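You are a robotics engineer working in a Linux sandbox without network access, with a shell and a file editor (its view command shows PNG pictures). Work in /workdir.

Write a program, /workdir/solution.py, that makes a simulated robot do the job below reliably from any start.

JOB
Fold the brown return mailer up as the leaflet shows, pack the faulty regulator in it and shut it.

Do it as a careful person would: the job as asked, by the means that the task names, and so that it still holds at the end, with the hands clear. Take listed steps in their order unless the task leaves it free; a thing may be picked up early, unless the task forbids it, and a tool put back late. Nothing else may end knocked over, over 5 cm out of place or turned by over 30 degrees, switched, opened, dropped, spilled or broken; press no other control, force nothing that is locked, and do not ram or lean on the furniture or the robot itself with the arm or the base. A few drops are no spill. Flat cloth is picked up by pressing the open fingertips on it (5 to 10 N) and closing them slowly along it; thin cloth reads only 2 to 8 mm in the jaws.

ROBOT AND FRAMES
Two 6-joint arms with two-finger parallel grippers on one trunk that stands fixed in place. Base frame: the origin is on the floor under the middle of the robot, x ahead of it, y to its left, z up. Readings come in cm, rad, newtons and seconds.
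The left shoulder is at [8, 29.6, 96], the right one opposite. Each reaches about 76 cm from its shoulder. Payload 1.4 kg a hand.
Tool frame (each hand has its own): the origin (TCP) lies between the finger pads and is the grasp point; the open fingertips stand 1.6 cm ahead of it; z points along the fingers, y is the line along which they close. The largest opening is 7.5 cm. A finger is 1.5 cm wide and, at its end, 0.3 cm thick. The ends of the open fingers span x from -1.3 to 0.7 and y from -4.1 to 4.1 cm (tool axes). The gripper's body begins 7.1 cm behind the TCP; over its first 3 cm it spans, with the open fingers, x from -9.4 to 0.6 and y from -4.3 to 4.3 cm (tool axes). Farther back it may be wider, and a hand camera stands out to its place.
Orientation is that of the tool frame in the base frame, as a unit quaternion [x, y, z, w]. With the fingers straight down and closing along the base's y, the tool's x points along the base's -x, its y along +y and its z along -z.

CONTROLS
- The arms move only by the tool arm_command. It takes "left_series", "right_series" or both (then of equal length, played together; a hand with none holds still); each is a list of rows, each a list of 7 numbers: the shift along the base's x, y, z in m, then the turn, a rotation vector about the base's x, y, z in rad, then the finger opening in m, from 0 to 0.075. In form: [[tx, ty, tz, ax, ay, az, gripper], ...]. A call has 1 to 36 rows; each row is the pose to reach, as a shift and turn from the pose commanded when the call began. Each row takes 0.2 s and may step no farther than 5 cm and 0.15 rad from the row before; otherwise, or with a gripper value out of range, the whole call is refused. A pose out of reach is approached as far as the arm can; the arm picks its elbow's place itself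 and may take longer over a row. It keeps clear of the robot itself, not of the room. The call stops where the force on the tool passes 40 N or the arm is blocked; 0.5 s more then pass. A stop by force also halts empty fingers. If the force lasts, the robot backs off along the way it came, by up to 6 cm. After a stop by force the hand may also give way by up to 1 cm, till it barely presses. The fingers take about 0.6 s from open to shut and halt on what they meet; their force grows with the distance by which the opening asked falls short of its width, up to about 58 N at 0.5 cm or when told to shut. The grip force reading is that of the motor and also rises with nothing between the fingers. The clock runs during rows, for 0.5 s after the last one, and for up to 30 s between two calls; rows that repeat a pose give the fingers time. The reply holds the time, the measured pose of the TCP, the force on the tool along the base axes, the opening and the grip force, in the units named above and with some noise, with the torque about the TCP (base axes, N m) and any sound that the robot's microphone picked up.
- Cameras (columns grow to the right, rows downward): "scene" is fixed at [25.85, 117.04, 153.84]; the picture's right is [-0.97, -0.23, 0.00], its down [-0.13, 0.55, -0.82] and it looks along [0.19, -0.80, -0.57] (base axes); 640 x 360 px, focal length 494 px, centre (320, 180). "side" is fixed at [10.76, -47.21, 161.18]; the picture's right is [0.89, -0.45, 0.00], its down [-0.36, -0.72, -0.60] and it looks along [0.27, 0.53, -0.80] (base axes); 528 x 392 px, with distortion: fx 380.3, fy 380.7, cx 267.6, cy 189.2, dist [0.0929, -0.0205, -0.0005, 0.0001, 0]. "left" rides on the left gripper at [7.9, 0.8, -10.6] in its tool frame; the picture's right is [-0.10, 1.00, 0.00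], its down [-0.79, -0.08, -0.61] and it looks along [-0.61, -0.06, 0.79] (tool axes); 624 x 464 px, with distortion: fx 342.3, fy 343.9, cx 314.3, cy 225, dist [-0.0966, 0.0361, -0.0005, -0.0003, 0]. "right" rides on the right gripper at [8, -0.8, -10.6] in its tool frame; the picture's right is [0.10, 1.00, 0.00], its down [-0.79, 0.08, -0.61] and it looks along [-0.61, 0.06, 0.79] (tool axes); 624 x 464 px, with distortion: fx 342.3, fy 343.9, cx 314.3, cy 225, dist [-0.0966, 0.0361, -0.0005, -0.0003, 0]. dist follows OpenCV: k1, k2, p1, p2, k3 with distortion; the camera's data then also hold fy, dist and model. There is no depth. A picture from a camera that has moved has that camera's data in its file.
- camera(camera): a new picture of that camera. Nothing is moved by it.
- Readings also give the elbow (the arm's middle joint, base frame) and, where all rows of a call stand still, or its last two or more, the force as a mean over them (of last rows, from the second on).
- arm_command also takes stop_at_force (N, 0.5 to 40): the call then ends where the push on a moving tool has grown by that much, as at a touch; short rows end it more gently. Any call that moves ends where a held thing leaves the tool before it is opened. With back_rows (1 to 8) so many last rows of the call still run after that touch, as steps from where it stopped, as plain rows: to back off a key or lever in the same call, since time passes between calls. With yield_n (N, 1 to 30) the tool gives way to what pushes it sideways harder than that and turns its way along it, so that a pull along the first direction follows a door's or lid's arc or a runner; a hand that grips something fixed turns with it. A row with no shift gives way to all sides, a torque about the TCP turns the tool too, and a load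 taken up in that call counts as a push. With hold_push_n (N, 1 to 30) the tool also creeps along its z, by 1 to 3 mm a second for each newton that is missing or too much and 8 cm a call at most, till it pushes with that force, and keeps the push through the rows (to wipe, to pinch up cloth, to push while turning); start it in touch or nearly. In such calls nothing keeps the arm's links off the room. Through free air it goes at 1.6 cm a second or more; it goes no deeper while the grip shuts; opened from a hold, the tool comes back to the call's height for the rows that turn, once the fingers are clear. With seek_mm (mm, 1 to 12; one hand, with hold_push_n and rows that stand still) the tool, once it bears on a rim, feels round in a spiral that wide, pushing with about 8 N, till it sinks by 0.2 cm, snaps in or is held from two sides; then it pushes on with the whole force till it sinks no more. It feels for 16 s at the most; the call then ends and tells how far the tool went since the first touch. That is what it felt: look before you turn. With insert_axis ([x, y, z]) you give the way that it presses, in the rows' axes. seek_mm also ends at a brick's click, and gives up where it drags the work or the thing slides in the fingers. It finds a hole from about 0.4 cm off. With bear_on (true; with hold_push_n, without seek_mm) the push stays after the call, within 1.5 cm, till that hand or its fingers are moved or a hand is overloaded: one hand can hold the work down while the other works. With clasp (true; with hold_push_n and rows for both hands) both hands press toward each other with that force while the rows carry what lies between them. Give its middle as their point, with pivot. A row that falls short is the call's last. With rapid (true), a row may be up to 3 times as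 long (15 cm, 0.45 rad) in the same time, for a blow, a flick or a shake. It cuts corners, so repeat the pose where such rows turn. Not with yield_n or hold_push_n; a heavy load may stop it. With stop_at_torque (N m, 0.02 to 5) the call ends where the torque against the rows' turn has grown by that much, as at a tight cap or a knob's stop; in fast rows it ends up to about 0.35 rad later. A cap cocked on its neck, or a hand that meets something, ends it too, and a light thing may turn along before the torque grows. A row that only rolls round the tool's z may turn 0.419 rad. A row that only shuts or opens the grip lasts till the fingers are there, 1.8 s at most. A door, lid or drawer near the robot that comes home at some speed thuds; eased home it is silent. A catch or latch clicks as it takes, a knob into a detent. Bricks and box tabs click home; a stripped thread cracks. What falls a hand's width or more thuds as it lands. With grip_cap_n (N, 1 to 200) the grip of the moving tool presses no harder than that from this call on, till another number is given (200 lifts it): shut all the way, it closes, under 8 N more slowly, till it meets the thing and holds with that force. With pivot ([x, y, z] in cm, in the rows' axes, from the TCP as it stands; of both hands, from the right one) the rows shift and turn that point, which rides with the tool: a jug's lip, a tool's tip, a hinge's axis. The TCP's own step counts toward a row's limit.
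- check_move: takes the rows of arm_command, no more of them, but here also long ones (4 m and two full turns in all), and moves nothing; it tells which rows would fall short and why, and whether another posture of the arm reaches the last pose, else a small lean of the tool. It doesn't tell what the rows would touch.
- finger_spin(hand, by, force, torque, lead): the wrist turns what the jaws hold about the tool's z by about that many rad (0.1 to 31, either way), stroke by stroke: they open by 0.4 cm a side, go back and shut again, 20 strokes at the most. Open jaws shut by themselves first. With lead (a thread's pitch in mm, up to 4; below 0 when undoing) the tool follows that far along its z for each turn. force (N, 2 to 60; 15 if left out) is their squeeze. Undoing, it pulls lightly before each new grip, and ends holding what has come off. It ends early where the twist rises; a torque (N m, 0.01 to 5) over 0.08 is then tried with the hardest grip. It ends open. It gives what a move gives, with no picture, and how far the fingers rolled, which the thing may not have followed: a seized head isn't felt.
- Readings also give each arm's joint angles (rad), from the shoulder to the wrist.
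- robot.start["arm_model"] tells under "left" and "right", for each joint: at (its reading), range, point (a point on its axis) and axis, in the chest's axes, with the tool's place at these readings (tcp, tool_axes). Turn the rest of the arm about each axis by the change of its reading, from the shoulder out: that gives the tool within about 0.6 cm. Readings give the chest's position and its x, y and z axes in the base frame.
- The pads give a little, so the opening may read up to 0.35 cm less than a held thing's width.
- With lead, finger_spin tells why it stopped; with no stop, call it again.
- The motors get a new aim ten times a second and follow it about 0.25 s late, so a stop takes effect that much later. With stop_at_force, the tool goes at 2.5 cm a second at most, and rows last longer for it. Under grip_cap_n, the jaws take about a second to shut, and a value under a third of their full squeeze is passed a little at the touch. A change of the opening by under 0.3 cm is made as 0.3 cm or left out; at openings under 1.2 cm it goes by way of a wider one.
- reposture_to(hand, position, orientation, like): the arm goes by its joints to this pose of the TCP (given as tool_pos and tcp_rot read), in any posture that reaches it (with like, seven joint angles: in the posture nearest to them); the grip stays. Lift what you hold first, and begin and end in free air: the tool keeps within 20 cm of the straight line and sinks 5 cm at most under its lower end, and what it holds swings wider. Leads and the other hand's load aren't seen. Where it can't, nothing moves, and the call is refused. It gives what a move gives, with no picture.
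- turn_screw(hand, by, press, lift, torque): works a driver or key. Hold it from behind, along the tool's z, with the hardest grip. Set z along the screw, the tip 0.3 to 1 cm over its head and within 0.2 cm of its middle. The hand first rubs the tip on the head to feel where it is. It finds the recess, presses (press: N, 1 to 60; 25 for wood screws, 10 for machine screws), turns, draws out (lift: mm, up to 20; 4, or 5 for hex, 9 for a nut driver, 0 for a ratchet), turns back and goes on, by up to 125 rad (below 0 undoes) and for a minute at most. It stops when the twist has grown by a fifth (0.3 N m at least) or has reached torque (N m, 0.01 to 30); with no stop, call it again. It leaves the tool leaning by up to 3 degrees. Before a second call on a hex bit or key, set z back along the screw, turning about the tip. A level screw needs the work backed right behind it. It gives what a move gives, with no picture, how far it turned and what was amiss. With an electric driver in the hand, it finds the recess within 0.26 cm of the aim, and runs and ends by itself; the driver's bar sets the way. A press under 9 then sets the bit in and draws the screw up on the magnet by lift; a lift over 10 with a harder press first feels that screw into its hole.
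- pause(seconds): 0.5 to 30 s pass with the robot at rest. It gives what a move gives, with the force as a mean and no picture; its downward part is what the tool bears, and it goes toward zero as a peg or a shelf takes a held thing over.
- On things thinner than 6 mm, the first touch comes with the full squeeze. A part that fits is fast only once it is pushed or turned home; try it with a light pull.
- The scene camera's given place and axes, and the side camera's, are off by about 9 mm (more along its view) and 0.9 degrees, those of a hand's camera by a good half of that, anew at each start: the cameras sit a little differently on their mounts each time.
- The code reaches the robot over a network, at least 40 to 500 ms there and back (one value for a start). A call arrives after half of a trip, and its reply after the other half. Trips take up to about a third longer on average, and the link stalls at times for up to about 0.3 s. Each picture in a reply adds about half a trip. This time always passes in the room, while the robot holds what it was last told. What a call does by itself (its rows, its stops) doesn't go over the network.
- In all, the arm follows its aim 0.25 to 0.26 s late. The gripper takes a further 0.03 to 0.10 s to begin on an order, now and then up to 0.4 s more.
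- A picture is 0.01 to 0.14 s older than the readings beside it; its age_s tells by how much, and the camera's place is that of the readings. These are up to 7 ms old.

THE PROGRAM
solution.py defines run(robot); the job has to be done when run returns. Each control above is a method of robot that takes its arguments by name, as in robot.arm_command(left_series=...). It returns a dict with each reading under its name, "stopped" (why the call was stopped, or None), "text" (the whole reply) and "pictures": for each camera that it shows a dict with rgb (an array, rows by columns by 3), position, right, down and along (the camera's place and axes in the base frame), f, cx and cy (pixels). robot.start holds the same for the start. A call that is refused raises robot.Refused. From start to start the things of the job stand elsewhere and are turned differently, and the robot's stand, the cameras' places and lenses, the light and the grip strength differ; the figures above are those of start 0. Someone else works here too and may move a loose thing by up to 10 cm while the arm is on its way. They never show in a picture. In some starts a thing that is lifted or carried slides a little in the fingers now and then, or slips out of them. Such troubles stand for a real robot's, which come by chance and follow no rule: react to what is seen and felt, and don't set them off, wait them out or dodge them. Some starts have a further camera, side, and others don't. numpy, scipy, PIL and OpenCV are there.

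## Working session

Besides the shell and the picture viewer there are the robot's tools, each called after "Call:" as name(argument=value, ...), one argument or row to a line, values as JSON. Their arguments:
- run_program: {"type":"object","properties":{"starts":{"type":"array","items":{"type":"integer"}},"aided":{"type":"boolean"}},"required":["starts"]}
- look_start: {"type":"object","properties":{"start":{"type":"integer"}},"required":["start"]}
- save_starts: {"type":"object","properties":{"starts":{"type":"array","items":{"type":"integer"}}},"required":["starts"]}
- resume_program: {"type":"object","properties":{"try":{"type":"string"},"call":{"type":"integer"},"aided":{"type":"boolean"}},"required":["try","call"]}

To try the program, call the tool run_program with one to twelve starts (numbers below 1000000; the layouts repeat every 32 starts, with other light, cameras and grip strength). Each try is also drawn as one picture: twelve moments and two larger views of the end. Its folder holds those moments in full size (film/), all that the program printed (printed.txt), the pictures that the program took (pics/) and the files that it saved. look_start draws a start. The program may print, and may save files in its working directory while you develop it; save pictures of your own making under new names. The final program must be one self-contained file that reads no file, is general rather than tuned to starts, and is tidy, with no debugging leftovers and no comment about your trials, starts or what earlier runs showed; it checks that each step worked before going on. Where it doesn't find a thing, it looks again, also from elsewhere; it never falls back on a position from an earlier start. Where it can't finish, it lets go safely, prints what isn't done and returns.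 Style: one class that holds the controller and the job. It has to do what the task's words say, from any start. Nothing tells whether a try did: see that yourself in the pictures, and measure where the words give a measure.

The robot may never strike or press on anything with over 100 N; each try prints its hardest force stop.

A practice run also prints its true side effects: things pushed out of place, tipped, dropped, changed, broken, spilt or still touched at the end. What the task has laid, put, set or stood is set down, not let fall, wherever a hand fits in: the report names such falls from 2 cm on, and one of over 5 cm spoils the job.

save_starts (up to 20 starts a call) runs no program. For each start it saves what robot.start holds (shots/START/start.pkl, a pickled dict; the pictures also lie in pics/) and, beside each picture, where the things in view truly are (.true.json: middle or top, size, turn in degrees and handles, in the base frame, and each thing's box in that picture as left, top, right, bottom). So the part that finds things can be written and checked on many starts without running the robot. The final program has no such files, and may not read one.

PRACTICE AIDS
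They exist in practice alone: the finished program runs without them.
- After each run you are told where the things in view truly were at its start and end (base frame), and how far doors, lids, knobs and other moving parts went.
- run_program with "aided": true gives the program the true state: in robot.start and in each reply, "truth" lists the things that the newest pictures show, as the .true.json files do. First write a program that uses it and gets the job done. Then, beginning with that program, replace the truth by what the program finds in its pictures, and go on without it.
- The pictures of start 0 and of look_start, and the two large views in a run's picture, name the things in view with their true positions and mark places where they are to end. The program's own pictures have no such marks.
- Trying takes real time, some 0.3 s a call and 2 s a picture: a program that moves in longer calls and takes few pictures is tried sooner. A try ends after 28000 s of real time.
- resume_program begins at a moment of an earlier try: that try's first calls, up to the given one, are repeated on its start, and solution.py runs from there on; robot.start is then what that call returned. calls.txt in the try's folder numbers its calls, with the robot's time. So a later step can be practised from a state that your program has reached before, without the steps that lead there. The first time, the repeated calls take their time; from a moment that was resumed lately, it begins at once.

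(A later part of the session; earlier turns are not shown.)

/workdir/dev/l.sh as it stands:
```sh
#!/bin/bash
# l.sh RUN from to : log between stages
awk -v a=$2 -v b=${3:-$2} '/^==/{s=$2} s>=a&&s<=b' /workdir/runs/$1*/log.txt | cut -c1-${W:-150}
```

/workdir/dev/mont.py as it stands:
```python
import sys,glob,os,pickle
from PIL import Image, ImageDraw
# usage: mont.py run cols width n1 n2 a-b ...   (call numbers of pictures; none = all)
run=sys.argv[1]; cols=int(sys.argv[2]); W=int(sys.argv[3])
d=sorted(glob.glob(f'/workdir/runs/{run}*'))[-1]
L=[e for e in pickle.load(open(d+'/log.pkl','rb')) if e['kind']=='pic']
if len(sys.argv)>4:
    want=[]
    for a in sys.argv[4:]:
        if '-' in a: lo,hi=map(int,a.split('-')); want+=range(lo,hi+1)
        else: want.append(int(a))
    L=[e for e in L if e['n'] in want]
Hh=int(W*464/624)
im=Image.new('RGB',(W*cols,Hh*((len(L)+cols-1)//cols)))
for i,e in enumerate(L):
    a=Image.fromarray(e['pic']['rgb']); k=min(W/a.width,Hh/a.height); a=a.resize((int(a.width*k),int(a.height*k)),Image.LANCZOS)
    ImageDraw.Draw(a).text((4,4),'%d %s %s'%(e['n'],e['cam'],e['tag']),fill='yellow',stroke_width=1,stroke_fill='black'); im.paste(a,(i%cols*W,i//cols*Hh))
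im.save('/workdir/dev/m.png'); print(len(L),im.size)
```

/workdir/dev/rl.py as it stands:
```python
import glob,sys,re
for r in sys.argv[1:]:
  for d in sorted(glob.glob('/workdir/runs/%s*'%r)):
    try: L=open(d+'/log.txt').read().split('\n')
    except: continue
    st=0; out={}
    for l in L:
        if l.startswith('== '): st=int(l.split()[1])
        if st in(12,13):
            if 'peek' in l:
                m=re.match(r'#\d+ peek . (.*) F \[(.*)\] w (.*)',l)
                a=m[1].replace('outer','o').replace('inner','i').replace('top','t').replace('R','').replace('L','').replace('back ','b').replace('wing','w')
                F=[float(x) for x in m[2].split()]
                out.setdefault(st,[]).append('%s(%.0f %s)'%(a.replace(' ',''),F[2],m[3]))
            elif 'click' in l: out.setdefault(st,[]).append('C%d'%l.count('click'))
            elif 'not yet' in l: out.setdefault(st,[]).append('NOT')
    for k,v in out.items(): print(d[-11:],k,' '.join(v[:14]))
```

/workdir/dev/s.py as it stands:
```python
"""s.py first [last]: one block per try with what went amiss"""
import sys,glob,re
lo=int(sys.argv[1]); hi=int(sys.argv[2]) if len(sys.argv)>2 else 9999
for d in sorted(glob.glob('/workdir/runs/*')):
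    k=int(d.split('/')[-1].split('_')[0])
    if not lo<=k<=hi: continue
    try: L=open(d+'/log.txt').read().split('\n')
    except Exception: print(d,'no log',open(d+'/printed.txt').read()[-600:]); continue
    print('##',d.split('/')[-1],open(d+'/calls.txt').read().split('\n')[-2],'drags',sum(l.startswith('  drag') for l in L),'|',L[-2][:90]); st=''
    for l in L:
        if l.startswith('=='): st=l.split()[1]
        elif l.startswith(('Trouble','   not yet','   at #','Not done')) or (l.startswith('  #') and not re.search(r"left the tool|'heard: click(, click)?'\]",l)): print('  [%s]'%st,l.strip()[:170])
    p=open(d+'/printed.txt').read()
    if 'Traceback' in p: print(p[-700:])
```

Call:
run_program(
  starts=[34,46,47,52,55,63],
  aided=true,
)

```text
start 34: the program ran to its end; ended at 1159 s after 460 calls; force stops 1, the hardest at 42 N; side effects: none; picture: runs/094_start34/film.png
truly, at the start (base frame, cm): brown return mailer middle [40.7, 15.7, 74.1], turned -67.0 degrees; faulty regulator middle [46.0, -15.9, 76.0], turned 87.0 degrees; brown return mailer inside top [41.1, 15.8, 74.3], turned -67.0 degrees; brown return mailer left front ear middle [28.7, 22.9, 74.1], turned to -0.0 degrees (shut 90.0, open 0.0); brown return mailer left outer wall middle [36.0, 26.7, 74.1], turned to -0.0 degrees (shut 90.0, open 0.0); brown return mailer left wall top middle [34.8, 29.4, 74.1], turned to 0.0 degrees (shut 90.0, open 0.0); brown return mailer left inner wall middle [33.6, 32.1, 74.1], turned to 0.0 degrees (shut 90.0, open 0.0); brown return mailer front wall middle [33.1, 12.4, 74.1], turned to 0.0 degrees (shut 90.0, open 0.0); brown return mailer left back ear middle [43.7, 29.4, 74.1], turned to 0.0 degrees (shut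 90.0, open 0.0); brown return mailer back wall middle [48.4, 18.9, 74.1], turned to -0.0 degrees (shut 90.0, open 0.0); brown return mailer left lid wing middle [51.9, 31.5, 74.1], turned to 0.0 degrees (shut 90.0, open 0.0); brown return mailer right front ear middle [37.8, 1.9, 74.1], turned to -0.0 degrees (shut 90.0, open 0.0); brown return mailer right outer wall middle [45.5, 4.6, 74.1], turned to -0.0 degrees (shut 90.0, open 0.0); brown return mailer lid middle [55.8, 22.2, 74.1], turned to -0.0 degrees (shut 90.0, open 0.0); brown return mailer right back ear middle [52.8, 8.4, 74.1], turned to 0.0 degrees (shut 90.0, open 0.0); brown return mailer right wall top middle [46.7, 1.9, 74.1], turned to 0.0 degrees (shut 90.0, open 0.0)
truly, at the end (base frame, cm): brown return mailer middle [40.1, 11.8, 74.1], turned -86.0 degrees; faulty regulator middle [40.8, 12.2, 75.9], turned 96.0 degrees; brown return mailer inside top [40.5, 11.8, 74.3], turned -86.0 degrees; brown return mailer left wall top middle [39.4, 20.8, 79.4], turned to 93.1 degrees (shut 90.0, open 0.0); brown return mailer left front ear middle [36.2, 20.5, 76.7], turned to 89.5 degrees (shut 90.0, open 0.0); brown return mailer left outer wall middle [39.4, 21.1, 76.8], turned to 89.5 degrees (shut 90.0, open 0.0); brown return mailer left inner wall middle [39.4, 20.4, 76.8], turned to 86.1 degrees (shut 90.0, open 0.0); brown return mailer left lid wing middle [39.5, 19.9, 77.3], turned to 93.9 degrees (shut 90.0, open 0.0); brown return mailer left back ear middle [42.5, 21.0, 76.6], turned to 89.5 degrees (shut 90.0, open 0.0); regulator tray middle [46.0, -16.3, 74.7], turned 87.0 degrees; brown return mailer lid middle [40.1, 11.8, 79.2], turned to 91.1 degrees (shut 90.0, open 0.0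); brown return mailer front wall middle [34.4, 11.4, 76.8], turned to 89.1 degrees (shut 90.0, open 0.0); brown return mailer tuck flap middle [34.7, 11.4, 76.7], turned to 88.4 degrees (shut 90.0, open 0.0); brown return mailer back wall middle [45.6, 12.2, 76.8], turned to 91.3 degrees (shut 90.0, open 0.0)
truly, parts that move: brown return mailer left front ear turns from 90 (shut) to 0 (open) degrees: -0 at the start, -0 to 165.4 on the way, 89.5 at the end; brown return mailer left outer wall turns from 90 (shut) to 0 (open) degrees: -0 at the start, -0 to 90.4 on the way, 89.5 at the end; brown return mailer left wall top turns from 90 (shut) to 0 (open) degrees: 0 at the start, 0 to 98.5 on the way, 93.1 at the end; brown return mailer left inner wall turns from 90 (shut) to 0 (open) degrees: 0 at the start, 0 to 110 on the way, 86.1 at the end; brown return mailer front wall turns from 90 (shut) to 0 (open) degrees: 0 at the start, 0 to 91.4 on the way, 89.1 at the end; brown return mailer left back ear turns from 90 (shut) to 0 (open) degrees: 0 at the start, -61.3 to 149.1 on the way, 89.5 at the end; brown return mailer back wall turns from 90 (shut) to 0 (open) degrees: -0 at the start, -0.1 to 155.4 on the way, 91.3 at the end; brown return mailer left lid wing turns from 90 (shut) to 0 (open) degrees: 0 at the start, 0 to 157.7 on the way, 93.9 at the end
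20 460 The regulator is packed and the mailer is shut.

start 46: the program ran to its end; ended at 1180 s after 435 calls; force stops 0; side effects: none; picture: runs/094_start46/film.png
truly, at the start (base frame, cm): brown return mailer middle [37.8, 19.0, 74.1], turned -108.0 degrees; faulty regulator middle [43.5, -23.0, 76.0], turned 97.0 degrees; brown return mailer inside top [38.1, 18.8, 74.3], turned -108.0 degrees; brown return mailer front wall middle [29.9, 21.5, 74.1], turned to 0.0 degrees (shut 90.0, open 0.0); brown return mailer left front ear middle [33.5, 32.4, 74.1], turned to -0.0 degrees (shut 90.0, open 0.0); brown return mailer left outer wall middle [41.4, 30.4, 74.1], turned to -0.0 degrees (shut 90.0, open 0.0); brown return mailer right front ear middle [26.5, 10.5, 74.1], turned to -0.0 degrees (shut 90.0, open 0.0); brown return mailer back wall middle [45.7, 16.4, 74.1], turned to -0.0 degrees (shut 90.0, open 0.0); brown return mailer right outer wall middle [34.1, 7.5, 74.1], turned to -0.0 degrees (shut 90.0, open 0.0); brown return mailer left wall top middle [42.3, 33.2, 74.1], turned to 0.0 degrees (shut 90.0, open 0.0); brown return mailer right wall top middle [33.2, 4.7, 74.1], turned to 0.0 degrees (shut 90.0, open 0.0); brown return mailer left back ear middle [49.0, 27.4, 74.1], turned to 0.0 degrees (shut 90.0, open 0.0); brown return mailer left inner wall middle [43.2, 36.0, 74.1], turned to 0.0 degrees (shut 90.0, open 0.0); brown return mailer right back ear middle [42.1, 5.6, 74.1], turned to 0.0 degrees (shut 90.0, open 0.0); brown return mailer right inner wall middle [32.3, 1.9, 74.1], turned to 0.0 degrees (shut 90.0, open 0.0); brown return mailer lid middle [53.4, 14.0, 74.1], turned to -0.0 degrees (shut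 90.0, open 0.0)
truly, at the end (base frame, cm): brown return mailer middle [41.9, 11.8, 74.1], turned -87.0 degrees; faulty regulator middle [42.1, 11.9, 75.9], turned 94.0 degrees; brown return mailer inside top [42.3, 11.8, 74.3], turned -87.0 degrees; regulator tray middle [43.5, -23.4, 74.7], turned 97.0 degrees; brown return mailer left wall top middle [41.5, 20.8, 79.4], turned to 92.1 degrees (shut 90.0, open 0.0); brown return mailer left front ear middle [38.3, 20.6, 76.7], turned to 89.5 degrees (shut 90.0, open 0.0); brown return mailer left outer wall middle [41.5, 21.1, 76.8], turned to 89.5 degrees (shut 90.0, open 0.0); brown return mailer left inner wall middle [41.5, 20.4, 76.8], turned to 87.1 degrees (shut 90.0, open 0.0); brown return mailer left lid wing middle [41.5, 19.9, 77.3], turned to 92.7 degrees (shut 90.0, open 0.0); brown return mailer left back ear middle [44.6, 20.9, 76.6], turned to 89.5 degrees (shut 90.0, open 0.0); brown return mailer lid middle [41.9, 11.8, 79.2], turned to 91.0 degrees (shut 90.0, open 0.0); brown return mailer front wall middle [36.2, 11.5, 76.8], turned to 89.1 degrees (shut 90.0, open 0.0); brown return mailer tuck flap middle [36.5, 11.5, 76.7], turned to 88.5 degrees (shut 90.0, open 0.0); brown return mailer back wall middle [47.5, 12.0, 76.8], turned to 91.4 degrees (shut 90.0, open 0.0)
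truly, parts that move: brown return mailer front wall turns from 90 (shut) to 0 (open) degrees: 0 at the start, 0 to 96.1 on the way, 89.1 at the end; brown return mailer left front ear turns from 90 (shut) to 0 (open) degrees: -0 at the start, -0.1 to 165.3 on the way, 89.5 at the end; brown return mailer left outer wall turns from 90 (shut) to 0 (open) degrees: -0 at the start, -0 to 90.5 on the way, 89.5 at the end; brown return mailer right front ear turns from 90 (shut) to 0 (open) degrees: -0 at the start, -0 to 154.6 on the way, 89.5 at the end; brown return mailer back wall turns from 90 (shut) to 0 (open) degrees: -0 at the start, -0.2 to 151.8 on the way, 91.4 at the end; brown return mailer right outer wall turns from 90 (shut) to 0 (open) degrees: -0 at the start, -0.1 to 90.5 on the way, 89.5 at the end; brown return mailer left wall top turns from 90 (shut) to 0 (open) degrees: 0 at the start, 0 to 98.4 on the way, 92.1 at the end; brown return mailer right wall top turns from 90 (shut) to 0 (open) degrees: 0 at the start, 0 to 99.3 on the way, 92.1 at the end
20 435 The regulator is packed and the mailer is shut.

start 47: the program ran to its end; ended at 1170 s after 467 calls; force stops 0; side effects: none; picture: runs/094_start47/film.png
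truly, at the start (base frame, cm): brown return mailer middle [49.6, 32.7, 74.1], turned 50.0 degrees; faulty regulator middle [50.5, -6.0, 76.0], turned 151.0 degrees; brown return mailer inside top [49.3, 32.9, 74.3], turned 50.0 degrees; brown return mailer left lid wing middle [30.4, 35.6, 74.1], turned to 0.0 degrees (shut 90.0, open 0.0); brown return mailer left back ear middle [35.9, 29.2, 74.1], turned to 0.0 degrees (shut 90.0, open 0.0); brown return mailer lid middle [37.0, 43.3, 74.1], turned to -0.0 degrees (shut 90.0, open 0.0); brown return mailer back wall middle [43.2, 38.1, 74.1], turned to -0.0 degrees (shut 90.0, open 0.0); brown return mailer left outer wall middle [41.8, 23.5, 74.1], turned to -0.0 degrees (shut 90.0, open 0.0); brown return mailer left wall top middle [39.9, 21.2, 74.1], turned to 0.0 degrees (shut 90.0, open 0.0); brown return mailer left inner wall middle [38.0, 19.0, 74.1], turned to 0.0 degrees (shut 90.0, open 0.0); brown return mailer tuck flap middle [31.1, 48.3, 74.1], turned to -0.0 degrees (shut 90.0, open 0.0); brown return mailer right lid wing middle [43.4, 51.1, 74.1], turned to 0.0 degrees (shut 90.0, open 0.0); brown return mailer left front ear middle [48.4, 18.7, 74.1], turned to -0.0 degrees (shut 90.0, open 0.0); brown return mailer right back ear middle [50.7, 46.7, 74.1], turned to 0.0 degrees (shut 90.0, open 0.0); brown return mailer front wall middle [55.9, 27.4, 74.1], turned to 0.0 degrees (shut 90.0, open 0.0); brown return mailer right outer wall middle [57.3, 41.9, 74.1], turned to -0.0 degrees (shut 90.0, open 0.0)
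truly, at the end (base frame, cm): brown return mailer middle [43.3, 26.3, 74.1], turned -84.0 degrees; faulty regulator middle [50.5, -6.0, 76.0], turned 151.0 degrees; brown return mailer inside top [43.7, 26.3, 74.3], turned -84.0 degrees; brown return mailer left lid wing middle [48.1, 37.0, 85.1], turned to 0.1 degrees (shut 90.0, open 0.0); brown return mailer left front ear middle [37.4, 34.3, 77.6], turned to 98.8 degrees (shut 90.0, open 0.0); brown return mailer left inner wall middle [41.3, 44.1, 74.3], turned to 0.1 degrees (shut 90.0, open 0.0); brown return mailer left wall top middle [41.6, 41.2, 74.2], turned to 0.2 degrees (shut 90.0, open 0.0); brown return mailer left outer wall middle [42.0, 38.2, 74.2], turned to 0.6 degrees (shut 90.0, open 0.0); brown return mailer left back ear middle [45.5, 35.7, 76.7], turned to 88.0 degrees (shut 90.0, open 0.0); brown return mailer tuck flap middle [48.6, 26.9, 92.6], turned to 20.7 degrees (shut 90.0, open 0.0); brown return mailer front wall middle [36.3, 25.5, 76.4], turned to 57.3 degrees (shut 90.0, open 0.0); brown return mailer lid middle [49.3, 27.0, 84.9], turned to 0.1 degrees (shut 90.0, open 0.0); brown return mailer back wall middle [49.0, 26.9, 76.8], turned to 88.3 degrees (shut 90.0, open 0.0); brown return mailer right front ear middle [39.5, 16.8, 77.6], turned to 89.0 degrees (shut 90.0, open 0.0); brown return mailer right inner wall middle [44.5, 16.2, 79.8], turned to 58.7 degrees (shut 90.0, open 0.0); brown return mailer right lid wing middle [50.4, 16.9, 85.1], turned to 0.0 degrees (shut 90.0, open 0.0)
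truly, parts that move: brown return mailer left lid wing turns from 90 (shut) to 0 (open) degrees: 0 at the start, 0 to 0.1 on the way, 0.1 at the end; brown return mailer left back ear turns from 90 (shut) to 0 (open) degrees: 0 at the start, -51.6 to 149.5 on the way, 88 at the end; brown return mailer lid turns from 90 (shut) to 0 (open) degrees: -0 at the start, -10.3 to 16.5 on the way, 0.1 at the end; brown return mailer back wall turns from 90 (shut) to 0 (open) degrees: -0 at the start, -0.1 to 152.6 on the way, 88.3 at the end; brown return mailer left outer wall turns from 90 (shut) to 0 (open) degrees: -0 at the start, -0.2 to 6.1 on the way, 0.6 at the end; brown return mailer left wall top turns from 90 (shut) to 0 (open) degrees: 0 at the start, -0.3 to 0.3 on the way, 0.2 at the end; brown return mailer left inner wall turns from 90 (shut) to 0 (open) degrees: 0 at the start, 0 to 0.3 on the way, 0.1 at the end; brown return mailer tuck flap turns from 90 (shut) to 0 (open) degrees: -0 at the start, -0 to 50.3 on the way, 20.7 at the end
12 467 #466 l (43.2 26.9 -83) err(-0.1 0.6 0.6) front 57 back 88 innerR 59 | front=56 innerR!(59)=25 1048/23 79%279 s47

start 52: the program ran to its end; ended at 1079 s after 440 calls; force stops 0; side effects: none; picture: runs/094_start52/film.png
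truly, at the start (base frame, cm): brown return mailer middle [46.5, 22.1, 74.1], turned -34.0 degrees; faulty regulator middle [60.0, -11.6, 76.0], turned 126.0 degrees; brown return mailer inside top [46.7, 22.5, 74.3], turned -34.0 degrees; brown return mailer left front ear middle [32.4, 21.9, 74.1], turned to -0.0 degrees (shut 90.0, open 0.0); brown return mailer left outer wall middle [36.6, 28.9, 74.1], turned to -0.0 degrees (shut 90.0, open 0.0); brown return mailer left wall top middle [34.1, 30.6, 74.1], turned to -0.0 degrees (shut 90.0, open 0.0); brown return mailer left inner wall middle [31.7, 32.2, 74.1], turned to -0.0 degrees (shut 90.0, open 0.0); brown return mailer front wall middle [41.8, 15.3, 74.1], turned to 0.0 degrees (shut 90.0, open 0.0); brown return mailer left back ear middle [41.6, 35.3, 74.1], turned to 0.0 degrees (shut 90.0, open 0.0); brown return mailer back wall middle [51.2, 29.0, 74.1], turned to -0.0 degrees (shut 90.0, open 0.0); brown return mailer right front ear middle [51.3, 8.9, 74.1], turned to -0.0 degrees (shut 90.0, open 0.0); brown return mailer left lid wing middle [47.5, 41.5, 74.1], turned to 0.0 degrees (shut 90.0, open 0.0); brown return mailer right outer wall middle [56.4, 15.3, 74.1], turned to -0.0 degrees (shut 90.0, open 0.0); brown return mailer lid middle [55.8, 35.7, 74.1], turned to -0.0 degrees (shut 90.0, open 0.0); brown return mailer right wall top middle [58.8, 13.7, 74.1], turned to 0.0 degrees (shut 90.0, open 0.0); brown return mailer right back ear middle [60.6, 22.4, 74.1], turned to 0.0 degrees (shut 90.0, open 0.0)
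truly, at the end (base frame, cm): brown return mailer middle [41.0, 13.8, 74.1], turned -84.0 degrees; faulty regulator middle [41.2, 13.0, 75.9], turned -103.0 degrees; brown return mailer inside top [41.4, 13.8, 74.3], turned -84.0 degrees; brown return mailer left wall top middle [40.0, 22.7, 79.4], turned to 92.2 degrees (shut 90.0, open 0.0); brown return mailer left front ear middle [36.8, 22.4, 76.7], turned to 89.5 degrees (shut 90.0, open 0.0); brown return mailer left outer wall middle [40.0, 23.1, 76.8], turned to 89.5 degrees (shut 90.0, open 0.0); brown return mailer left inner wall middle [40.1, 22.4, 76.8], turned to 87.0 degrees (shut 90.0, open 0.0); brown return mailer left lid wing middle [40.1, 21.8, 77.3], turned to 92.7 degrees (shut 90.0, open 0.0); brown return mailer left back ear middle [43.1, 23.1, 76.6], turned to 89.5 degrees (shut 90.0, open 0.0); brown return mailer lid middle [41.0, 13.8, 79.2], turned to 91.2 degrees (shut 90.0, open 0.0); brown return mailer front wall middle [35.4, 13.2, 76.8], turned to 89.2 degrees (shut 90.0, open 0.0); brown return mailer tuck flap middle [35.7, 13.2, 76.7], turned to 88.3 degrees (shut 90.0, open 0.0); brown return mailer back wall middle [46.6, 14.4, 76.8], turned to 91.2 degrees (shut 90.0, open 0.0)
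truly, parts that move: brown return mailer left front ear turns from 90 (shut) to 0 (open) degrees: -0 at the start, -0 to 164.6 on the way, 89.5 at the end; brown return mailer left outer wall turns from 90 (shut) to 0 (open) degrees: -0 at the start, -0.2 to 90.5 on the way, 89.5 at the end; brown return mailer left wall top turns from 90 (shut) to 0 (open) degrees: -0 at the start, -0.1 to 98.6 on the way, 92.2 at the end; brown return mailer left inner wall turns from 90 (shut) to 0 (open) degrees: -0 at the start, -0.1 to 109.3 on the way, 87 at the end; brown return mailer front wall turns from 90 (shut) to 0 (open) degrees: 0 at the start, -0.1 to 91.4 on the way, 89.2 at the end; brown return mailer left back ear turns from 90 (shut) to 0 (open) degrees: 0 at the start, -49.1 to 144.5 on the way, 89.5 at the end; brown return mailer back wall turns from 90 (shut) to 0 (open) degrees: -0 at the start, -0.2 to 151.9 on the way, 91.2 at the end; brown return mailer right front ear turns from 90 (shut) to 0 (open) degrees: -0 at the start, -0 to 153.3 on the way, 89.5 at the end
20 440 The regulator is packed and the mailer is shut.

start 55: the program ran to its end; ended at 1329 s after 515 calls; force stops 0; side effects: none; picture: runs/094_start55/film.png
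truly, at the start (base frame, cm): brown return mailer middle [49.2, 24.4, 74.1], turned -77.0 degrees; faulty regulator middle [58.2, -8.5, 76.0], turned -45.0 degrees; brown return mailer inside top [49.6, 24.5, 74.3], turned -77.0 degrees; brown return mailer front wall middle [41.1, 22.6, 74.1], turned to 0.0 degrees (shut 90.0, open 0.0); brown return mailer left front ear middle [38.7, 33.8, 74.1], turned to -0.0 degrees (shut 90.0, open 0.0); brown return mailer right front ear middle [43.8, 11.4, 74.1], turned to -0.0 degrees (shut 90.0, open 0.0); brown return mailer left outer wall middle [46.5, 36.1, 74.1], turned to -0.0 degrees (shut 90.0, open 0.0); brown return mailer left wall top middle [45.8, 39.0, 74.1], turned to 0.0 degrees (shut 90.0, open 0.0); brown return mailer left inner wall middle [45.2, 41.9, 74.1], turned to 0.0 degrees (shut 90.0, open 0.0); brown return mailer right outer wall middle [51.8, 12.7, 74.1], turned to -0.0 degrees (shut 90.0, open 0.0); brown return mailer back wall middle [57.3, 26.3, 74.1], turned to -0.0 degrees (shut 90.0, open 0.0); brown return mailer right wall top middle [52.5, 9.8, 74.1], turned to 0.0 degrees (shut 90.0, open 0.0); brown return mailer left back ear middle [54.6, 37.4, 74.1], turned to 0.0 degrees (shut 90.0, open 0.0); brown return mailer right inner wall middle [53.2, 7.0, 74.1], turned to 0.0 degrees (shut 90.0, open 0.0); brown return mailer right back ear middle [59.7, 15.1, 74.1], turned to 0.0 degrees (shut 90.0, open 0.0); brown return mailer lid middle [65.2, 28.1, 74.1], turned to -0.0 degrees (shut 90.0, open 0.0)
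truly, at the end (base frame, cm): brown return mailer middle [40.7, 10.6, 74.1], turned -87.0 degrees; faulty regulator middle [41.1, 10.7, 75.9], turned 68.0 degrees; brown return mailer left wall top middle [40.2, 19.6, 79.5], turned to 88.8 degrees (shut 90.0, open 0.0); brown return mailer left front ear middle [37.0, 19.4, 76.7], turned to 89.5 degrees (shut 90.0, open 0.0); brown return mailer left outer wall middle [40.2, 20.0, 76.8], turned to 89.5 degrees (shut 90.0, open 0.0); brown return mailer left inner wall middle [40.2, 19.3, 76.9], turned to 90.5 degrees (shut 90.0, open 0.0); brown return mailer left lid wing middle [40.3, 18.7, 77.3], turned to 92.3 degrees (shut 90.0, open 0.0); brown return mailer left back ear middle [43.3, 19.8, 76.6], turned to 89.5 degrees (shut 90.0, open 0.0); brown return mailer lid middle [40.8, 10.6, 79.2], turned to 91.1 degrees (shut 90.0, open 0.0); brown return mailer front wall middle [35.1, 10.3, 76.8], turned to 89.1 degrees (shut 90.0, open 0.0); brown return mailer tuck flap middle [35.4, 10.3, 76.7], turned to 88.4 degrees (shut 90.0, open 0.0); brown return mailer back wall middle [46.3, 11.0, 76.8], turned to 91.3 degrees (shut 90.0, open 0.0)
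truly, parts that move: brown return mailer front wall turns from 90 (shut) to 0 (open) degrees: 0 at the start, 0 to 94.8 on the way, 89.1 at the end; brown return mailer left front ear turns from 90 (shut) to 0 (open) degrees: -0 at the start, -0 to 167.2 on the way, 89.5 at the end; brown return mailer right front ear turns from 90 (shut) to 0 (open) degrees: -0 at the start, -0 to 157.8 on the way, 89.5 at the end; brown return mailer left outer wall turns from 90 (shut) to 0 (open) degrees: -0 at the start, -0.1 to 90.5 on the way, 89.5 at the end; brown return mailer left wall top turns from 90 (shut) to 0 (open) degrees: 0 at the start, 0 to 99 on the way, 88.8 at the end; brown return mailer left inner wall turns from 90 (shut) to 0 (open) degrees: 0 at the start, 0 to 111 on the way, 90.5 at the end; brown return mailer right outer wall turns from 90 (shut) to 0 (open) degrees: -0 at the start, -0 to 90.5 on the way, 89.5 at the end; brown return mailer back wall turns from 90 (shut) to 0 (open) degrees: -0 at the start, -0 to 155.6 on the way, 91.3 at the end
20 515 The regulator is packed and the mailer is shut.

start 63: the program ran to its end; ended at 988 s after 409 calls; force stops 0; side effects: none; picture: runs/094_start63/film.png
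truly, at the start (base frame, cm): brown return mailer middle [46.9, 12.7, 74.1], turned -75.0 degrees; faulty regulator middle [40.1, -25.2, 76.0], turned 173.0 degrees; brown return mailer inside top [47.3, 12.8, 74.3], turned -75.0 degrees; brown return mailer right front ear middle [42.1, -0.5, 74.1], turned to -0.0 degrees (shut 90.0, open 0.0); brown return mailer left front ear middle [36.0, 21.6, 74.1], turned to -0.0 degrees (shut 90.0, open 0.0); regulator tray middle [40.5, -25.3, 74.7], turned 173.0 degrees; brown return mailer front wall middle [39.0, 10.5, 74.1], turned to 0.0 degrees (shut 90.0, open 0.0); brown return mailer right inner wall middle [51.7, -4.5, 74.1], turned to 0.0 degrees (shut 90.0, open 0.0); brown return mailer right wall top middle [50.9, -1.7, 74.1], turned to 0.0 degrees (shut 90.0, open 0.0); brown return mailer right outer wall middle [50.1, 1.2, 74.1], turned to -0.0 degrees (shut 90.0, open 0.0); brown return mailer left outer wall middle [43.7, 24.3, 74.1], turned to -0.0 degrees (shut 90.0, open 0.0); brown return mailer left wall top middle [42.9, 27.2, 74.1], turned to 0.0 degrees (shut 90.0, open 0.0); brown return mailer left inner wall middle [42.2, 30.0, 74.1], turned to 0.0 degrees (shut 90.0, open 0.0); brown return mailer left back ear middle [51.8, 26.0, 74.1], turned to 0.0 degrees (shut 90.0, open 0.0); brown return mailer right back ear middle [57.9, 3.9, 74.1], turned to 0.0 degrees (shut 90.0, open 0.0); brown return mailer back wall middle [55.0, 14.9, 74.1], turned to -0.0 degrees (shut 90.0, open 0.0)
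truly, at the end (base frame, cm): brown return mailer middle [43.2, 11.3, 74.1], turned -84.0 degrees; faulty regulator middle [44.0, 10.6, 75.9], turned -84.0 degrees; brown return mailer inside top [43.6, 11.3, 74.3], turned -84.0 degrees; regulator tray middle [40.5, -25.3, 74.7], turned 173.0 degrees; brown return mailer left lid wing middle [48.1, 21.9, 85.1], turned to 0.1 degrees (shut 90.0, open 0.0); brown return mailer left wall top middle [42.3, 20.3, 79.4], turned to 91.7 degrees (shut 90.0, open 0.0); brown return mailer left front ear middle [39.2, 19.9, 76.7], turned to 89.5 degrees (shut 90.0, open 0.0); brown return mailer left outer wall middle [42.3, 20.6, 76.8], turned to 89.5 degrees (shut 90.0, open 0.0); brown return mailer left inner wall middle [42.4, 19.9, 76.8], turned to 87.5 degrees (shut 90.0, open 0.0); brown return mailer left back ear middle [45.5, 20.6, 76.7], turned to 89.5 degrees (shut 90.0, open 0.0); brown return mailer tuck flap middle [48.4, 11.8, 92.6], turned to 22.3 degrees (shut 90.0, open 0.0); brown return mailer lid middle [49.1, 11.9, 84.9], turned to -1.5 degrees (shut 90.0, open 0.0); brown return mailer front wall middle [37.6, 10.7, 76.8], turned to 90.4 degrees (shut 90.0, open 0.0)
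truly, parts that move: brown return mailer right front ear turns from 90 (shut) to 0 (open) degrees: -0 at the start, -0 to 154.1 on the way, 89.5 at the end; brown return mailer left front ear turns from 90 (shut) to 0 (open) degrees: -0 at the start, -0 to 166.3 on the way, 89.5 at the end; brown return mailer front wall turns from 90 (shut) to 0 (open) degrees: 0 at the start, 0 to 96.2 on the way, 90.4 at the end; brown return mailer right inner wall turns from 90 (shut) to 0 (open) degrees: 0 at the start, 0 to 111.2 on the way, 86.2 at the end; brown return mailer right wall top turns from 90 (shut) to 0 (open) degrees: 0 at the start, 0 to 98.2 on the way, 93 at the end; brown return mailer right outer wall turns from 90 (shut) to 0 (open) degrees: -0 at the start, -0 to 90.2 on the way, 89.5 at the end; brown return mailer left outer wall turns from 90 (shut) to 0 (open) degrees: -0 at the start, -0 to 90.5 on the way, 89.5 at the end; brown return mailer left wall top turns from 90 (shut) to 0 (open) degrees: 0 at the start, 0 to 98.2 on the way, 91.7 at the end
15 409 #408 l (42.9 9.8 -87) err(-0.3 -1.5 -2.4)  | front=91 630/6 95%264 s10
```

```bash
cd /workdir; python3 dev/s.py 094 | cut -c1-180
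```

```text
## 094_start34 460 1159.4 s arm_command drags 5 | The regulator is packed and the mailer is shut.
  [13] #313 ['heard: click, click', 'stopped in row 4 (left hand): the force on the tool passed its limit at 42 N (the readings are from after the ']
  [13] Trouble while rolling in a side wall: stopped in row 4 (left hand): the force on the tool passed its limit at 42 N (the readings are from after the stop); the commanded p
  [13] at #313 <lambda>>lock_side>roll_in>move>go
## 094_start46 435 1179.6 s arm_command drags 4 | The regulator is packed and the mailer is shut.
## 094_start47 467 1169.9 s arm_command drags 7 | #466 l (43.2 26.9 -83) err(-0.1 0.6 0.6) front 57 back 88 innerR 59 | front=56 innerR!(59)
  [12] not yet rolling in a side wall [51, 91, 29]
  [12] not yet rolling in a side wall [51, 94, 26]
  [12] not yet rolling in a side wall [51, 94, 26]
  [12] not yet rolling in a side wall [51, 93, 27]
  [12] Not done: rolling in a side wall, and all that comes after it.
## 094_start52 440 1079.2 s arm_command drags 4 | The regulator is packed and the mailer is shut.
  [4] not yet folding the crease "tuck" [6]
  [14] #334 ['the right forearm leant on something, up to 5 N']
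  [14] #335 ['the right forearm leant on something, up to 5 N']
## 094_start55 515 1329.2 s arm_command drags 4 | The regulator is packed and the mailer is shut.
  [14] Trouble while packing the regulator: the regulator keeps moving
  [14] at #344 pack
  [14] Trouble while packing the regulator: the regulator keeps moving
  [14] at #385 pack
## 094_start63 409 987.5 s arm_command drags 4 | #408 l (42.9 9.8 -87) err(-0.3 -1.5 -2.4)  | front=91 630/6 95%264 s10 
  [15] Trouble while folding the crease "tuck": out of reach
  [15] at #344 <lambda>>fold_tuck>approach>plan
  [15] Trouble while folding the crease "tuck": out of reach
  [15] at #364 <lambda>>fold_tuck>approach>plan
  [15] Trouble while folding the crease "tuck": out of reach
  [15] at #384 <lambda>>fold_tuck>approach>plan
  [15] Trouble while folding the crease "tuck": out of reach
  [15] at #404 <lambda>>fold_tuck>approach>plan
  [15] Not done: folding the crease "tuck", and all that comes after it.
```

```bash
cd /workdir && sed -n '252,352p;567,646p' src/job.py
```

```text
    def room(self, stands, points):
        """For each stand, how far these points of the flat blank keep from the tray and from the back of the table."""
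        places = stood(stands, points)
        beyond = np.abs((places - self.tray[:2]) @ rotv(self.tray[2] * UP)[:2, :2]) - TRAY_HALF
        tray = np.linalg.norm(np.maximum(beyond, 0), axis=-1) + np.minimum(beyond.max(-1), 0)
        return np.minimum(tray, self.edge + CLEAR_DEPTH - places[..., 0]).min(-1)

    def first_stand(self):
        """Where the long walls are raised: the lid to the left."""
        y = np.arange(15, 30)
        stands = np.c_[np.full(len(y), max(np.clip(self.edge + 17, 38, 43), self.edge + 10)), y, rad(y - 12)]
        return stands[np.minimum(self.room(stands, OUTLINE), 5).argmax()]

    def second_stand(self):
        """Where the rest is done: the front wall toward the robot, as near the middle as the tray allows."""
        y = np.arange(11, 30)
        x = np.maximum(np.interp(y, [12, 24], [42, 39.5]), self.edge + 7.5)
        stands = np.c_[x, y, rad(-84 - 1.3 * (x - 42))]
        if self.locked('R'):
            room = self.room(stands, OUTLINE[(OUTLINE[:, 1] < 10) & (OUTLINE[:, 0] < 12)])
        else:
            room = self.room(np.linspace(self.first_stand(), stands, 8), OUTLINE[OUTLINE[:, 1] < 6]).min(0)
        return stands[np.minimum(room, 1.5).argmax()]

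    def lay_out(self, within=2.2):
        goal = self.first_stand()
        print('  goal', goal, self.second_stand(), 'edge', self.edge)  # DEV
        for _ in range(16):
            if self.off(goal) < within + self.attempt:
                return
            self.drag(self.next_stroke(goal))
        raise Hitch('the blank does not follow')

    def next_stroke(self, goal):
        """The first leg of the shortest way to the goal that keeps the blank on the table, within reach and clear of things."""
        start = self.x[STAND]
        short = change_of(start, goal)
        changes = np.array([short, short - (0, 0, np.sign(short[2]) * 2 * np.pi)])
        way, share, x, y = lattice([0, 1], np.linspace(0, 1, 5), np.arange(-12, 13, 3), np.arange(-12, 13, 3)).T
        whole = changes[way.astype(int)]
        first = whole * share[:, None] + np.c_[x, y, 0 * x]
        stands = start + np.concatenate([np.linspace(0, first, 8), np.linspace(first, whole, 8)])
        middles = stood(stands, np.array([[0, 4.5]]))[..., 0, :]
        faults = (np.maximum(2 - self.room(stands, OUTLINE), 0) + np.maximum(self.edge + 10 - middles[..., 0], 0)
                  + np.maximum(np.linalg.norm(middles - (8, 0), axis=-1) - 46, 0) * 0.2)
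        lengths = np.linalg.norm(np.array([first, whole - first]) * STAND_SCALE, axis=-1)
        cost = 0.98 * lengths[0] + lengths[1] + 8 * (faults.reshape(2, 8, -1).mean(1) * lengths).sum(0) / 10
        return first[np.where((lengths[0] > 2.5) | (lengths[1] < 0.01), cost, np.inf).argmin()]

    def pressing_pose(self, hand, place, height=0.0, force=0.0):
        """Shut fingers on the flat card, leaning the more the farther it is from the shoulder."""
        out = place - self.arm[hand]['point'][0, :2]
        pitch = np.interp(np.linalg.norm(out), [42, 50, 58], [12, 20, 30])
        return Pose(vec(*place, TABLE + CARD + height), down(deg(np.arctan2(out[1], out[0])), pitch),
                    point=vec(0.6, 0, 1.6), push=-force * UP)

    def finger_paths(self, change):
        """The share of this change that one stroke can make, and the path of each hand's fingertip."""
        stand, spots = self.x[STAND], lattice(np.arange(-20, 21, 1.5), np.arange(-10, 27, 1.5))
        spots = spots[inland(spots) > 1.6]
        for share in (1.4, 1.2, 1, 0.8, 0.65, 0.5, 0.4, 0.3, 0.2, 0.1):
            paths = stood(stand + np.outer(np.linspace(0, share, 10), change), spots)
            slipped = stood(stand + np.outer(np.linspace(0, share, 10), change) / 2, spots)
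            slipped = (slipped - stand[:2]) @ rotv(stand[2] * UP)[:2, :2]
            usable = (inland(slipped).min(0) > 1.2) & (paths[..., 0].min(0) > self.edge + 2)
            reach = [np.linalg.norm(paths - self.arm[hand]['point'][0, :2], axis=-1) for hand in HANDS]
            left, right = (np.flatnonzero(usable & (far.max(0) < 57) & (far.min(0) > 27)) for far in reach)
            apart = np.linalg.norm(spots[left, None] - spots[right], axis=-1)
            abreast = (paths[..., 1][:, left, None] - paths[..., 1][:, None, right]).min(0)
            score = np.minimum(apart, 24) + 0.2 * np.minimum(abreast, 20) - 0.1 * (reach[0].max(0)[left, None] + reach[1].max(0)[right])
            score[(apart < 17) | (abreast < 10)] = -np.inf
            if score.size and np.isfinite(score.max()):
                i, j = np.unravel_index(score.argmax(), score.shape)
                return change * share, {'left': paths[:, left[i]], 'right': paths[:, right[j]]}
        middle = self.at(0, 4.5, 0)[:2]
        change = np.r_[5 * unit((self.edge + 10, 10) - middle), 0]
        return change, {'left' if middle[1] > 0 else 'right': np.linspace(middle, middle + change[:2], 10)}

    def drag(self, change, force=7):
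        """One stroke with fingertips pressed on the blank, which follows about two thirds of the way."""
        stand, (change, paths), ways = self.x[STAND], self.finger_paths(change), {}
        print('  drag', change * (1, 1, 57.3), *(path[0] for path in paths.values()))  # DEV
        self.withdraw()
        for hand, path in paths.items():
            poses = [self.pressing_pose(hand, path[0], height, push) for height, push in ((5, 0), (0.8, 0), (0, 4), (0, force))]
            poses += [self.pressing_pose(hand, place, 0, force) for place in path[1:]]
            ways[hand] = self.plan(hand, poses + [self.pressing_pose(hand, path[-1], height) for height in (0.8, 5)], 'floor')
        for hand, way in ways.items():
            self.travel(hand, way.pop(0))
        self.look(hand)
        if self.off(stand) > 1.5:
            return
        self.go({hand: way[:-2] for hand, way in ways.items()}, step=1.5)
        self.go({hand: [way[-2], *[(*way[-2][:2], 2)] * 3, (*way[-1][:2], 2)] for hand, way in ways.items()}, step=2)
        self.expect(STAND, stand + 0.67 * change, (2, 2, rad(8)))
        for hand in HANDS:
            self.park(hand)
        self.overview('left', (0, 4, 0))

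    # ---- front and back walls
    def lock_side(self, side):
        """A side wall holds once both its tabs have clicked into the floor."""
        if self.clicks < 2:
            self.roll_in(side)
        if self.clicks:
            self.press_ridge(side)
        if self.clicks >= 2 - self.attempt // 2:
            self.fixed += [name + side for name in ('outer', 'top', 'inner', 'frontear', 'backear')]

    def roll_in(self, side):
        """Get under a side, raise it, roll its inner wall over the ears and stroke that down till the tabs click."""
        hand, holder, s = WORKER[side], other_hand(WORKER[side]), SIDE[side]
        outer, top, inner = (name + side for name in ('outer', 'top', 'inner'))

        def pose(a, bend, opening=0.0, force=3.0, behind=0.0, reach=3.0):
            R, t = self.panel(inner, **{outer: a, top: max(bend - 20, 0) / 2, inner: bend - max(bend - 20, 0) / 2})
            place = R @ (s * (15.305 + reach), -1.3, -CARD / 2 - behind) + t
            lean = np.interp(a + bend, [50, 110, 180, 225], [48, 22, 18, 0])
            return Pose(np.maximum(place, (-99, -99, 1.2)), down(90, 24, s * lean), opening, finger(s, opening), force * R[:, 2])

        def behind_outer(a, behind=0.0):
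            place = self.on_panel(outer, (s * 12.8, -1.3, -CARD / 2 - behind), **{outer: a})
            return Pose(np.maximum(place, (-99, -99, 1.2)), down(90, 24, s * 45), 6.0, finger(-s, 6.0))

        def astride(opening, height, force=0.0):
            return Pose(vec(s * (9.45 - opening / 2), -1.3, height), down(90, 24, 0), opening, push=-force * UP)

        def poses():
            rest, bend = self.angle(outer), max(self.angle(top) + self.angle(inner), 0)
            if bend > 70:
                way = [shifted(behind_outer(rest, 1), 2 * s, 0, 6), behind_outer(rest, 1), *map(behind_outer, np.linspace(rest, 90, 6))]
            else:
                begin = Pose(self.on_panel(inner, (s * 22, -1.3, 0)) * (1, 1, 0) + 1.2 * UP, down(90, 24, s * 48))
                way = [shifted(begin, 0, 0, 4), begin, shifted(begin, -s * 2.7, 0, 0)]
                way = way if rest < 15 else [backed_off(pose(rest, bend, behind=2), 4)]
                way += [pose(a, bend + 7 * min(a / 15, 1), np.interp(a, [50, 90], [0, 3]), 1.5,
                             np.interp(a, [0, 30], [1.5, 0.3]), np.interp(a, [20, 60], [4, 3])) for a in np.linspace(np.clip(rest, 12, 85), 90, 15)]
            way += [pose(90, b, np.interp(b, [20, 60], [3, 4.2]), 4, 0.2, np.interp(b, [90, 135], [3, 3.8]))
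                    for b in np.linspace(np.clip(bend + 10, 35, 120), 135, 11)]
            way += [astride(*step) for step in ((3.7, 2.2), (3.2, 1.5), (2.7, 1.1), (2.3, 1.1), (1.9, 1.2), (1.5, 1.3), (0.8, 1.3))]
            return way + [astride(1.5, 3), astride(0.8, 3)] + [astride(0.8, *step) for step in ((2.2, 12), (1.6, 13), (1.1, 14))]
        self.hold_front(holder, 35)
        if not self.fixed:
            self.square_back_wall(side)
        way = self.approach(hand, poses, outer)
        way, (raised, pinch, *slide) = way[:-5], way[-5:]
        if self.angle(outer) < 15:
            held = *self.aim[holder], None
            self.go({holder: [self.tipped(holder, (-s * 9.3, 0, 0), (0, -s, 0), 7.5)], hand: [way.pop(0)]}, step=1)
            self.move(hand, way.pop(0), step=1)
            self.move(holder, held, step=0.5)
        self.move(hand, *way[:-6])
        self.wait(20)
        self.peek(hand)  # DEV
        self.move(hand, *way[-6:], way[-1], way[-1])
        self.peek(hand)  # DEV
        for name in (outer, top, inner):
            self.expect(crease(name), rad(90), rad(3))
        for opening in (0.8, 0.7, 0.9, 0.75):
            if self.clicks < 2:
                self.move(hand, (*self.read(hand), 1.5), (None, None, 1.5), raised, *[(*pinch[:2], opening)] * 4)
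            for command in slide:
                if self.clicks < 2:
                    self.move(hand, (*command[:2], opening), step=0.2)
                    self.peek(hand)  # DEV
        self.release(hand)
        if not self.clicks:
            self.take_stock(outer, top, inner)

    def press_ridge(self, side):
        """Press a side wall home, so that its top is flat for the lid to lie on."""
        hand, touch = WORKER[side], Pose(vec(SIDE[side] * 8.75, 0, 5.6), down(90, 24, 0), push=-3 * UP)
        poses = [backed_off(touch, 5), backed_off(touch, 1), touch, touch, *[touch._replace(push=-(18 + 3 * self.attempt) * UP)] * 3]
        self.move(hand, *self.approach(hand, lambda: poses, 'outer' + side), step=0.6)
        self.wait(10)
        self.peek(hand)  # DEV
        self.lift_off(hand)

    # ---- packing
```

```bash
cd /workdir && bash dev/l.sh 094_start47 11 12 | cut -c1-190 | head -40; echo; bash dev/l.sh 094_start63 13 15 | cut -c1-170 | head -40
```

```text
== 11 folding the crease "backearL" 254
#257 l (41.3 27.2 -82) err(-0.3 0.4 0.8)  |  625/16 87%155 s7 
#260 peek l  backearL 149 F [-1.54  0.51 -1.5 ] w 0.0
#263 l (41.3 27.0 -82) err(-0.4 0.2 0.8) backearL 89 | back=77 backearL=90 1167/27 91%274 s3 
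== 12 rolling in a side wall 263
#266 r (42.2 27.4 -80) err(-0.7 0.3 0.3) front 53 | front=57 941/33 77%224 s16 
#270 l (42.4 27.4 -80) err(-0.5 0.3 0.6)  |  526/10 85%187 s5 
   pinch 0.22
#275 r (42.7 27.5 -79) err(-0.3 0.5 1.0) front 90 |  565/51 81%364 s7 f0.41
#278 r (42.8 27.6 -79) err(-0.2 0.6 1.1)  |  154/3 91%146 s4 
   plan right outerR tilt 12 margin 0.13 gap -0.1 1 41
#284 r (42.9 27.9 -79) err(-0.1 0.9 1.1) back 92 |  613/16 92%250 s9 
#290 peek r  outerR 90 topR 99 innerR 35 F [ 3.23 -1.23  4.2 ] w 3.66
#292 peek r  topR 81 innerR 87 F [-3.65  4.36  4.4 ] w 1.67
#295 peek r tilt 1 topR 70 innerR 106 F [-6.34  4.67 13.5 ] w 1.24
#297 peek r   F [ 2.71 -4.49 18.5 ] w 1.21
#299 peek r   F [ 0.34 -3.53 24.7 ] w 1.21
#302 peek r  innerR 109 F [ 0.54 -4.07  6.8 ] w 1.12
#304 peek r   F [ 0.76 -4.01 14.6 ] w 1.12
#306 peek r   F [-0.17 -3.53 20.2 ] w 1.12
#309 peek r   F [-4.69  2.12  6.7 ] w 1.15
#311 peek r   F [-5.7   4.25 14.  ] w 1.15
#313 peek r   F [-2.33 -0.47 20.  ] w 1.15
#316 peek r   F [-10.21   6.23   3.6 ] w 1.12
#318 peek r   F [-8.24  4.83 11.4 ] w 1.12
#320 peek r   F [ 3.38 -7.36 17.  ] w 1.08
#324 r (41.6 26.6 -81) err(-0.5 0.6 0.7) innerR 64 frontearR 89 | outerR=51 topR=91 innerR!(64)=29 444/32 81%342 s7 f0.51
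   not yet rolling in a side wall [51, 91, 29]
#327 r (41.7 26.4 -80) err(-0.4 0.4 1.3) topR 56 | topR!(56)=87 innerR!(64)=31 141/5 94%112 s7 
#333 r (41.9 26.8 -80) err(-0.2 0.8 1.2) outerR 52 | topR!(56)=86 innerR!(64)=34 509/89 80%212 s5 
#336 peek r  outerR 86 topR 63 innerR 82 F [-0.46  0.28  1.  ] w 3.66
#338 peek r tilt 1 outerR 90 topR 70 innerR 109 F [-8.55  6.26  1.1 ] w 1.08
#341 peek r   F [-2.56  0.45 10.6 ] w 1.05
#343 peek r   F [-4.57 -0.02 17.5 ] w 1.05
#345 peek r   F [-1.95 -1.29 23.2 ] w 1.05
#348 peek r   F [-6.38  4.15 12.2 ] w 1.05
#350 peek r   F [-4.47  2.3  18.2 ] w 1.05
#352 peek r   F [ 0.72 -5.81 24.7 ] w 1.02
#355 peek r   F [-5.8   4.56 10.7 ] w 1.05
#357 peek r   F [-3.58  0.42 17.9 ] w 1.08

== 13 rolling in a side wall 271
#274 l (44.4 10.1 -85) err(-0.2 -1.4 -2.3)  | front=90 844/17 84%251 s4 
#278 r (44.2 9.6 -85) err(-0.4 -1.9 -2.5)  |  925/6 88%133 s9 
   pinch 0.23
#283 l (44.2 10.0 -85) err(-0.5 -1.5 -2.2)  |  680/4 87%306 s9 f0.39
#286 l (44.4 10.0 -85) err(-0.3 -1.5 -2.6)  |  504/5 93%295 s4 
#292 peek l  outerL 89 topL 98 innerL 40 frontearL 92 F [-0.04 -0.5   2.7 ] w 3.7
#294 peek l  topL 69 innerL 111 F [-1.98 -5.65 12.3 ] w 0.86
  #296 ['heard: click, click']
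#297 peek l  topL 80 innerL 100 F [-0.16 -5.41 16.  ] w 0.89
#301 l (44.3 10.1 -84) err(-0.3 -1.4 -2.5)  | topL!(80)=91 innerL!(99)=90 frontearL!(90)=97 865/0 92%171 s2 
#304 peek l  topL 93 innerL 87 F [-0.12 -2.3  20.9 ] w 0.0
== 14 packing the regulator 305
#309 r (44.1 9.9 -84) err(-0.5 -1.7 -2.4)  | front=91 739/13 88%174 s5 
#313 r (44.2 9.9 -84) err(-0.4 -1.7 -2.3)  |  739/14 87%387 s4 f0.67
#319 reg [ 38.43 -27.34 170.64] [1.28 2.06] ([40.1, -25.2, 76.0], 173.0, 0)
   label [ 39.19 -27.49   2.95] [ 38.43 -27.34   2.98]
   plan right None tilt 4 margin 0.46 gap -0.3 7 9
   grip 5.08
#327 peek r   F [ 2.66 -4.49  0.2 ] w 5.08
#335 reg [43.89  9.68 92.21] [1.29 2.07] ([44.2, 10.7, 75.9], -84.0, 0)
== 15 folding the crease "tuck" 335
#339 l (43.5 10.0 -87) err(-0.0 -1.3 -1.7) lid -2 |  769/23 89%169 s19 
   pinch 0.23
#344 r (43.2 9.8 -88) err(-0.3 -1.5 -2.3)  |  596/59 81%289 s6 f0.43
Trouble while folding the crease "tuck": out of reach
   at #344 <lambda>>fold_tuck>approach>plan
#348 l (43.2 10.0 -87) err(-0.3 -1.3 -2.1)  | front=91 636/5 97%261 s11 
#352 l (43.2 10.2 -88) err(-0.3 -1.1 -2.1)  | tuck=22 655/8 90%386 s5 f0.72
#356 l (43.1 9.9 -87) err(-0.4 -1.4 -1.5)  | tuck=23 312/3 87%210 s0 f0.38
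#359 l (43.1 10.1 -87) err(-0.4 -1.2 -2.0)  |  696/27 90%169 s4 
   pinch 0.23
#364 r (43.1 9.8 -87) err(-0.3 -1.5 -2.4)  |  583/65 82%292 s3 f0.43
Trouble while folding the crease "tuck": out of reach
   at #364 <lambda>>fold_tuck>approach>plan
#368 l (43.1 9.9 -87) err(-0.3 -1.4 -2.5)  | front=91 634/6 94%268 s11 
#372 l (43.1 10.1 -87) err(-0.3 -1.2 -2.4)  | tuck=22 665/9 90%385 s4 f0.72
#376 l (43.0 9.9 -87) err(-0.4 -1.4 -1.8)  | tuck=23 271/0 87%205 s1 f0.39
#379 l (43.0 10.0 -87) err(-0.4 -1.3 -2.3)  |  696/25 89%169 s3 
   pinch 0.23
```

```bash
cd /workdir && python3 dev/mont.py 094_start47 3 520 284 290 292 295 299 324; python3 dev/rl.py 094 | cut -c1-200
```

```text
6 (1560, 772)
094_start34 12 o90t99i38frontear90(4 3.72) t69i111(11 0.86) (18 0.86) (27 0.88) t76i104(28 0.88) C2 t94i86(18 0.0)
094_start34 13 o90t98i42frontear92(2 3.72) t70i110(6 0.88) t80i100(24 0.88) C2 t94i86(24 0.0)
094_start46 12 o90t99i38backear90(4 3.72) t70i110(5 0.87) t79i101(10 0.93) C2 (15 0.93) t94i86(18 0.0)
094_start46 13 o90t98i39frontear95backear90(3 3.66) t77i104frontear90(6 0.93) t80i101(8 0.9) C2 (27 0.9) t94i87(22 0.0)
094_start47 12 o90t99i35(4 3.66) t81i87(4 1.67) tilt1t70i106(14 1.24) (18 1.21) (25 1.21) i109(7 1.12) (15 1.12) (20 1.12) (7 1.15) (14 1.15) (20 1.15) (4 1.12) (11 1.12) (17 1.08)
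094_start52 12 o90t99i37backear90(4 3.67) t79i101(7 0.92) C2 t95i86(19 0.0)
094_start52 13 front91o90t98i38frontear95backear90(3 3.72) t70i107frontear90(-0 1.1) (14 0.92) C2 t81i100(26 0.95) t94i86(24 0.0)
094_start55 12 o90t99i37frontear90(3 3.72) t70i111(8 0.87) C2 t80i100(11 0.93) t94i86(19 0.0)
094_start55 13 o90t99i38frontear94(5 3.69) t69i111frontear90(11 0.9) C2 t81i100(15 0.96) t90i90(24 0.0)
094_start63 12 o88t98i41(2 3.7) t69i111backear90(6 0.86) t73i107(6 0.92) C2 t80i100(12 0.94) t95i86(19 0.0)
094_start63 13 o89t98i40frontear92(3 3.7) t69i111(12 0.86) C2 t80i100(16 0.89) t93i87(21 0.0)
```

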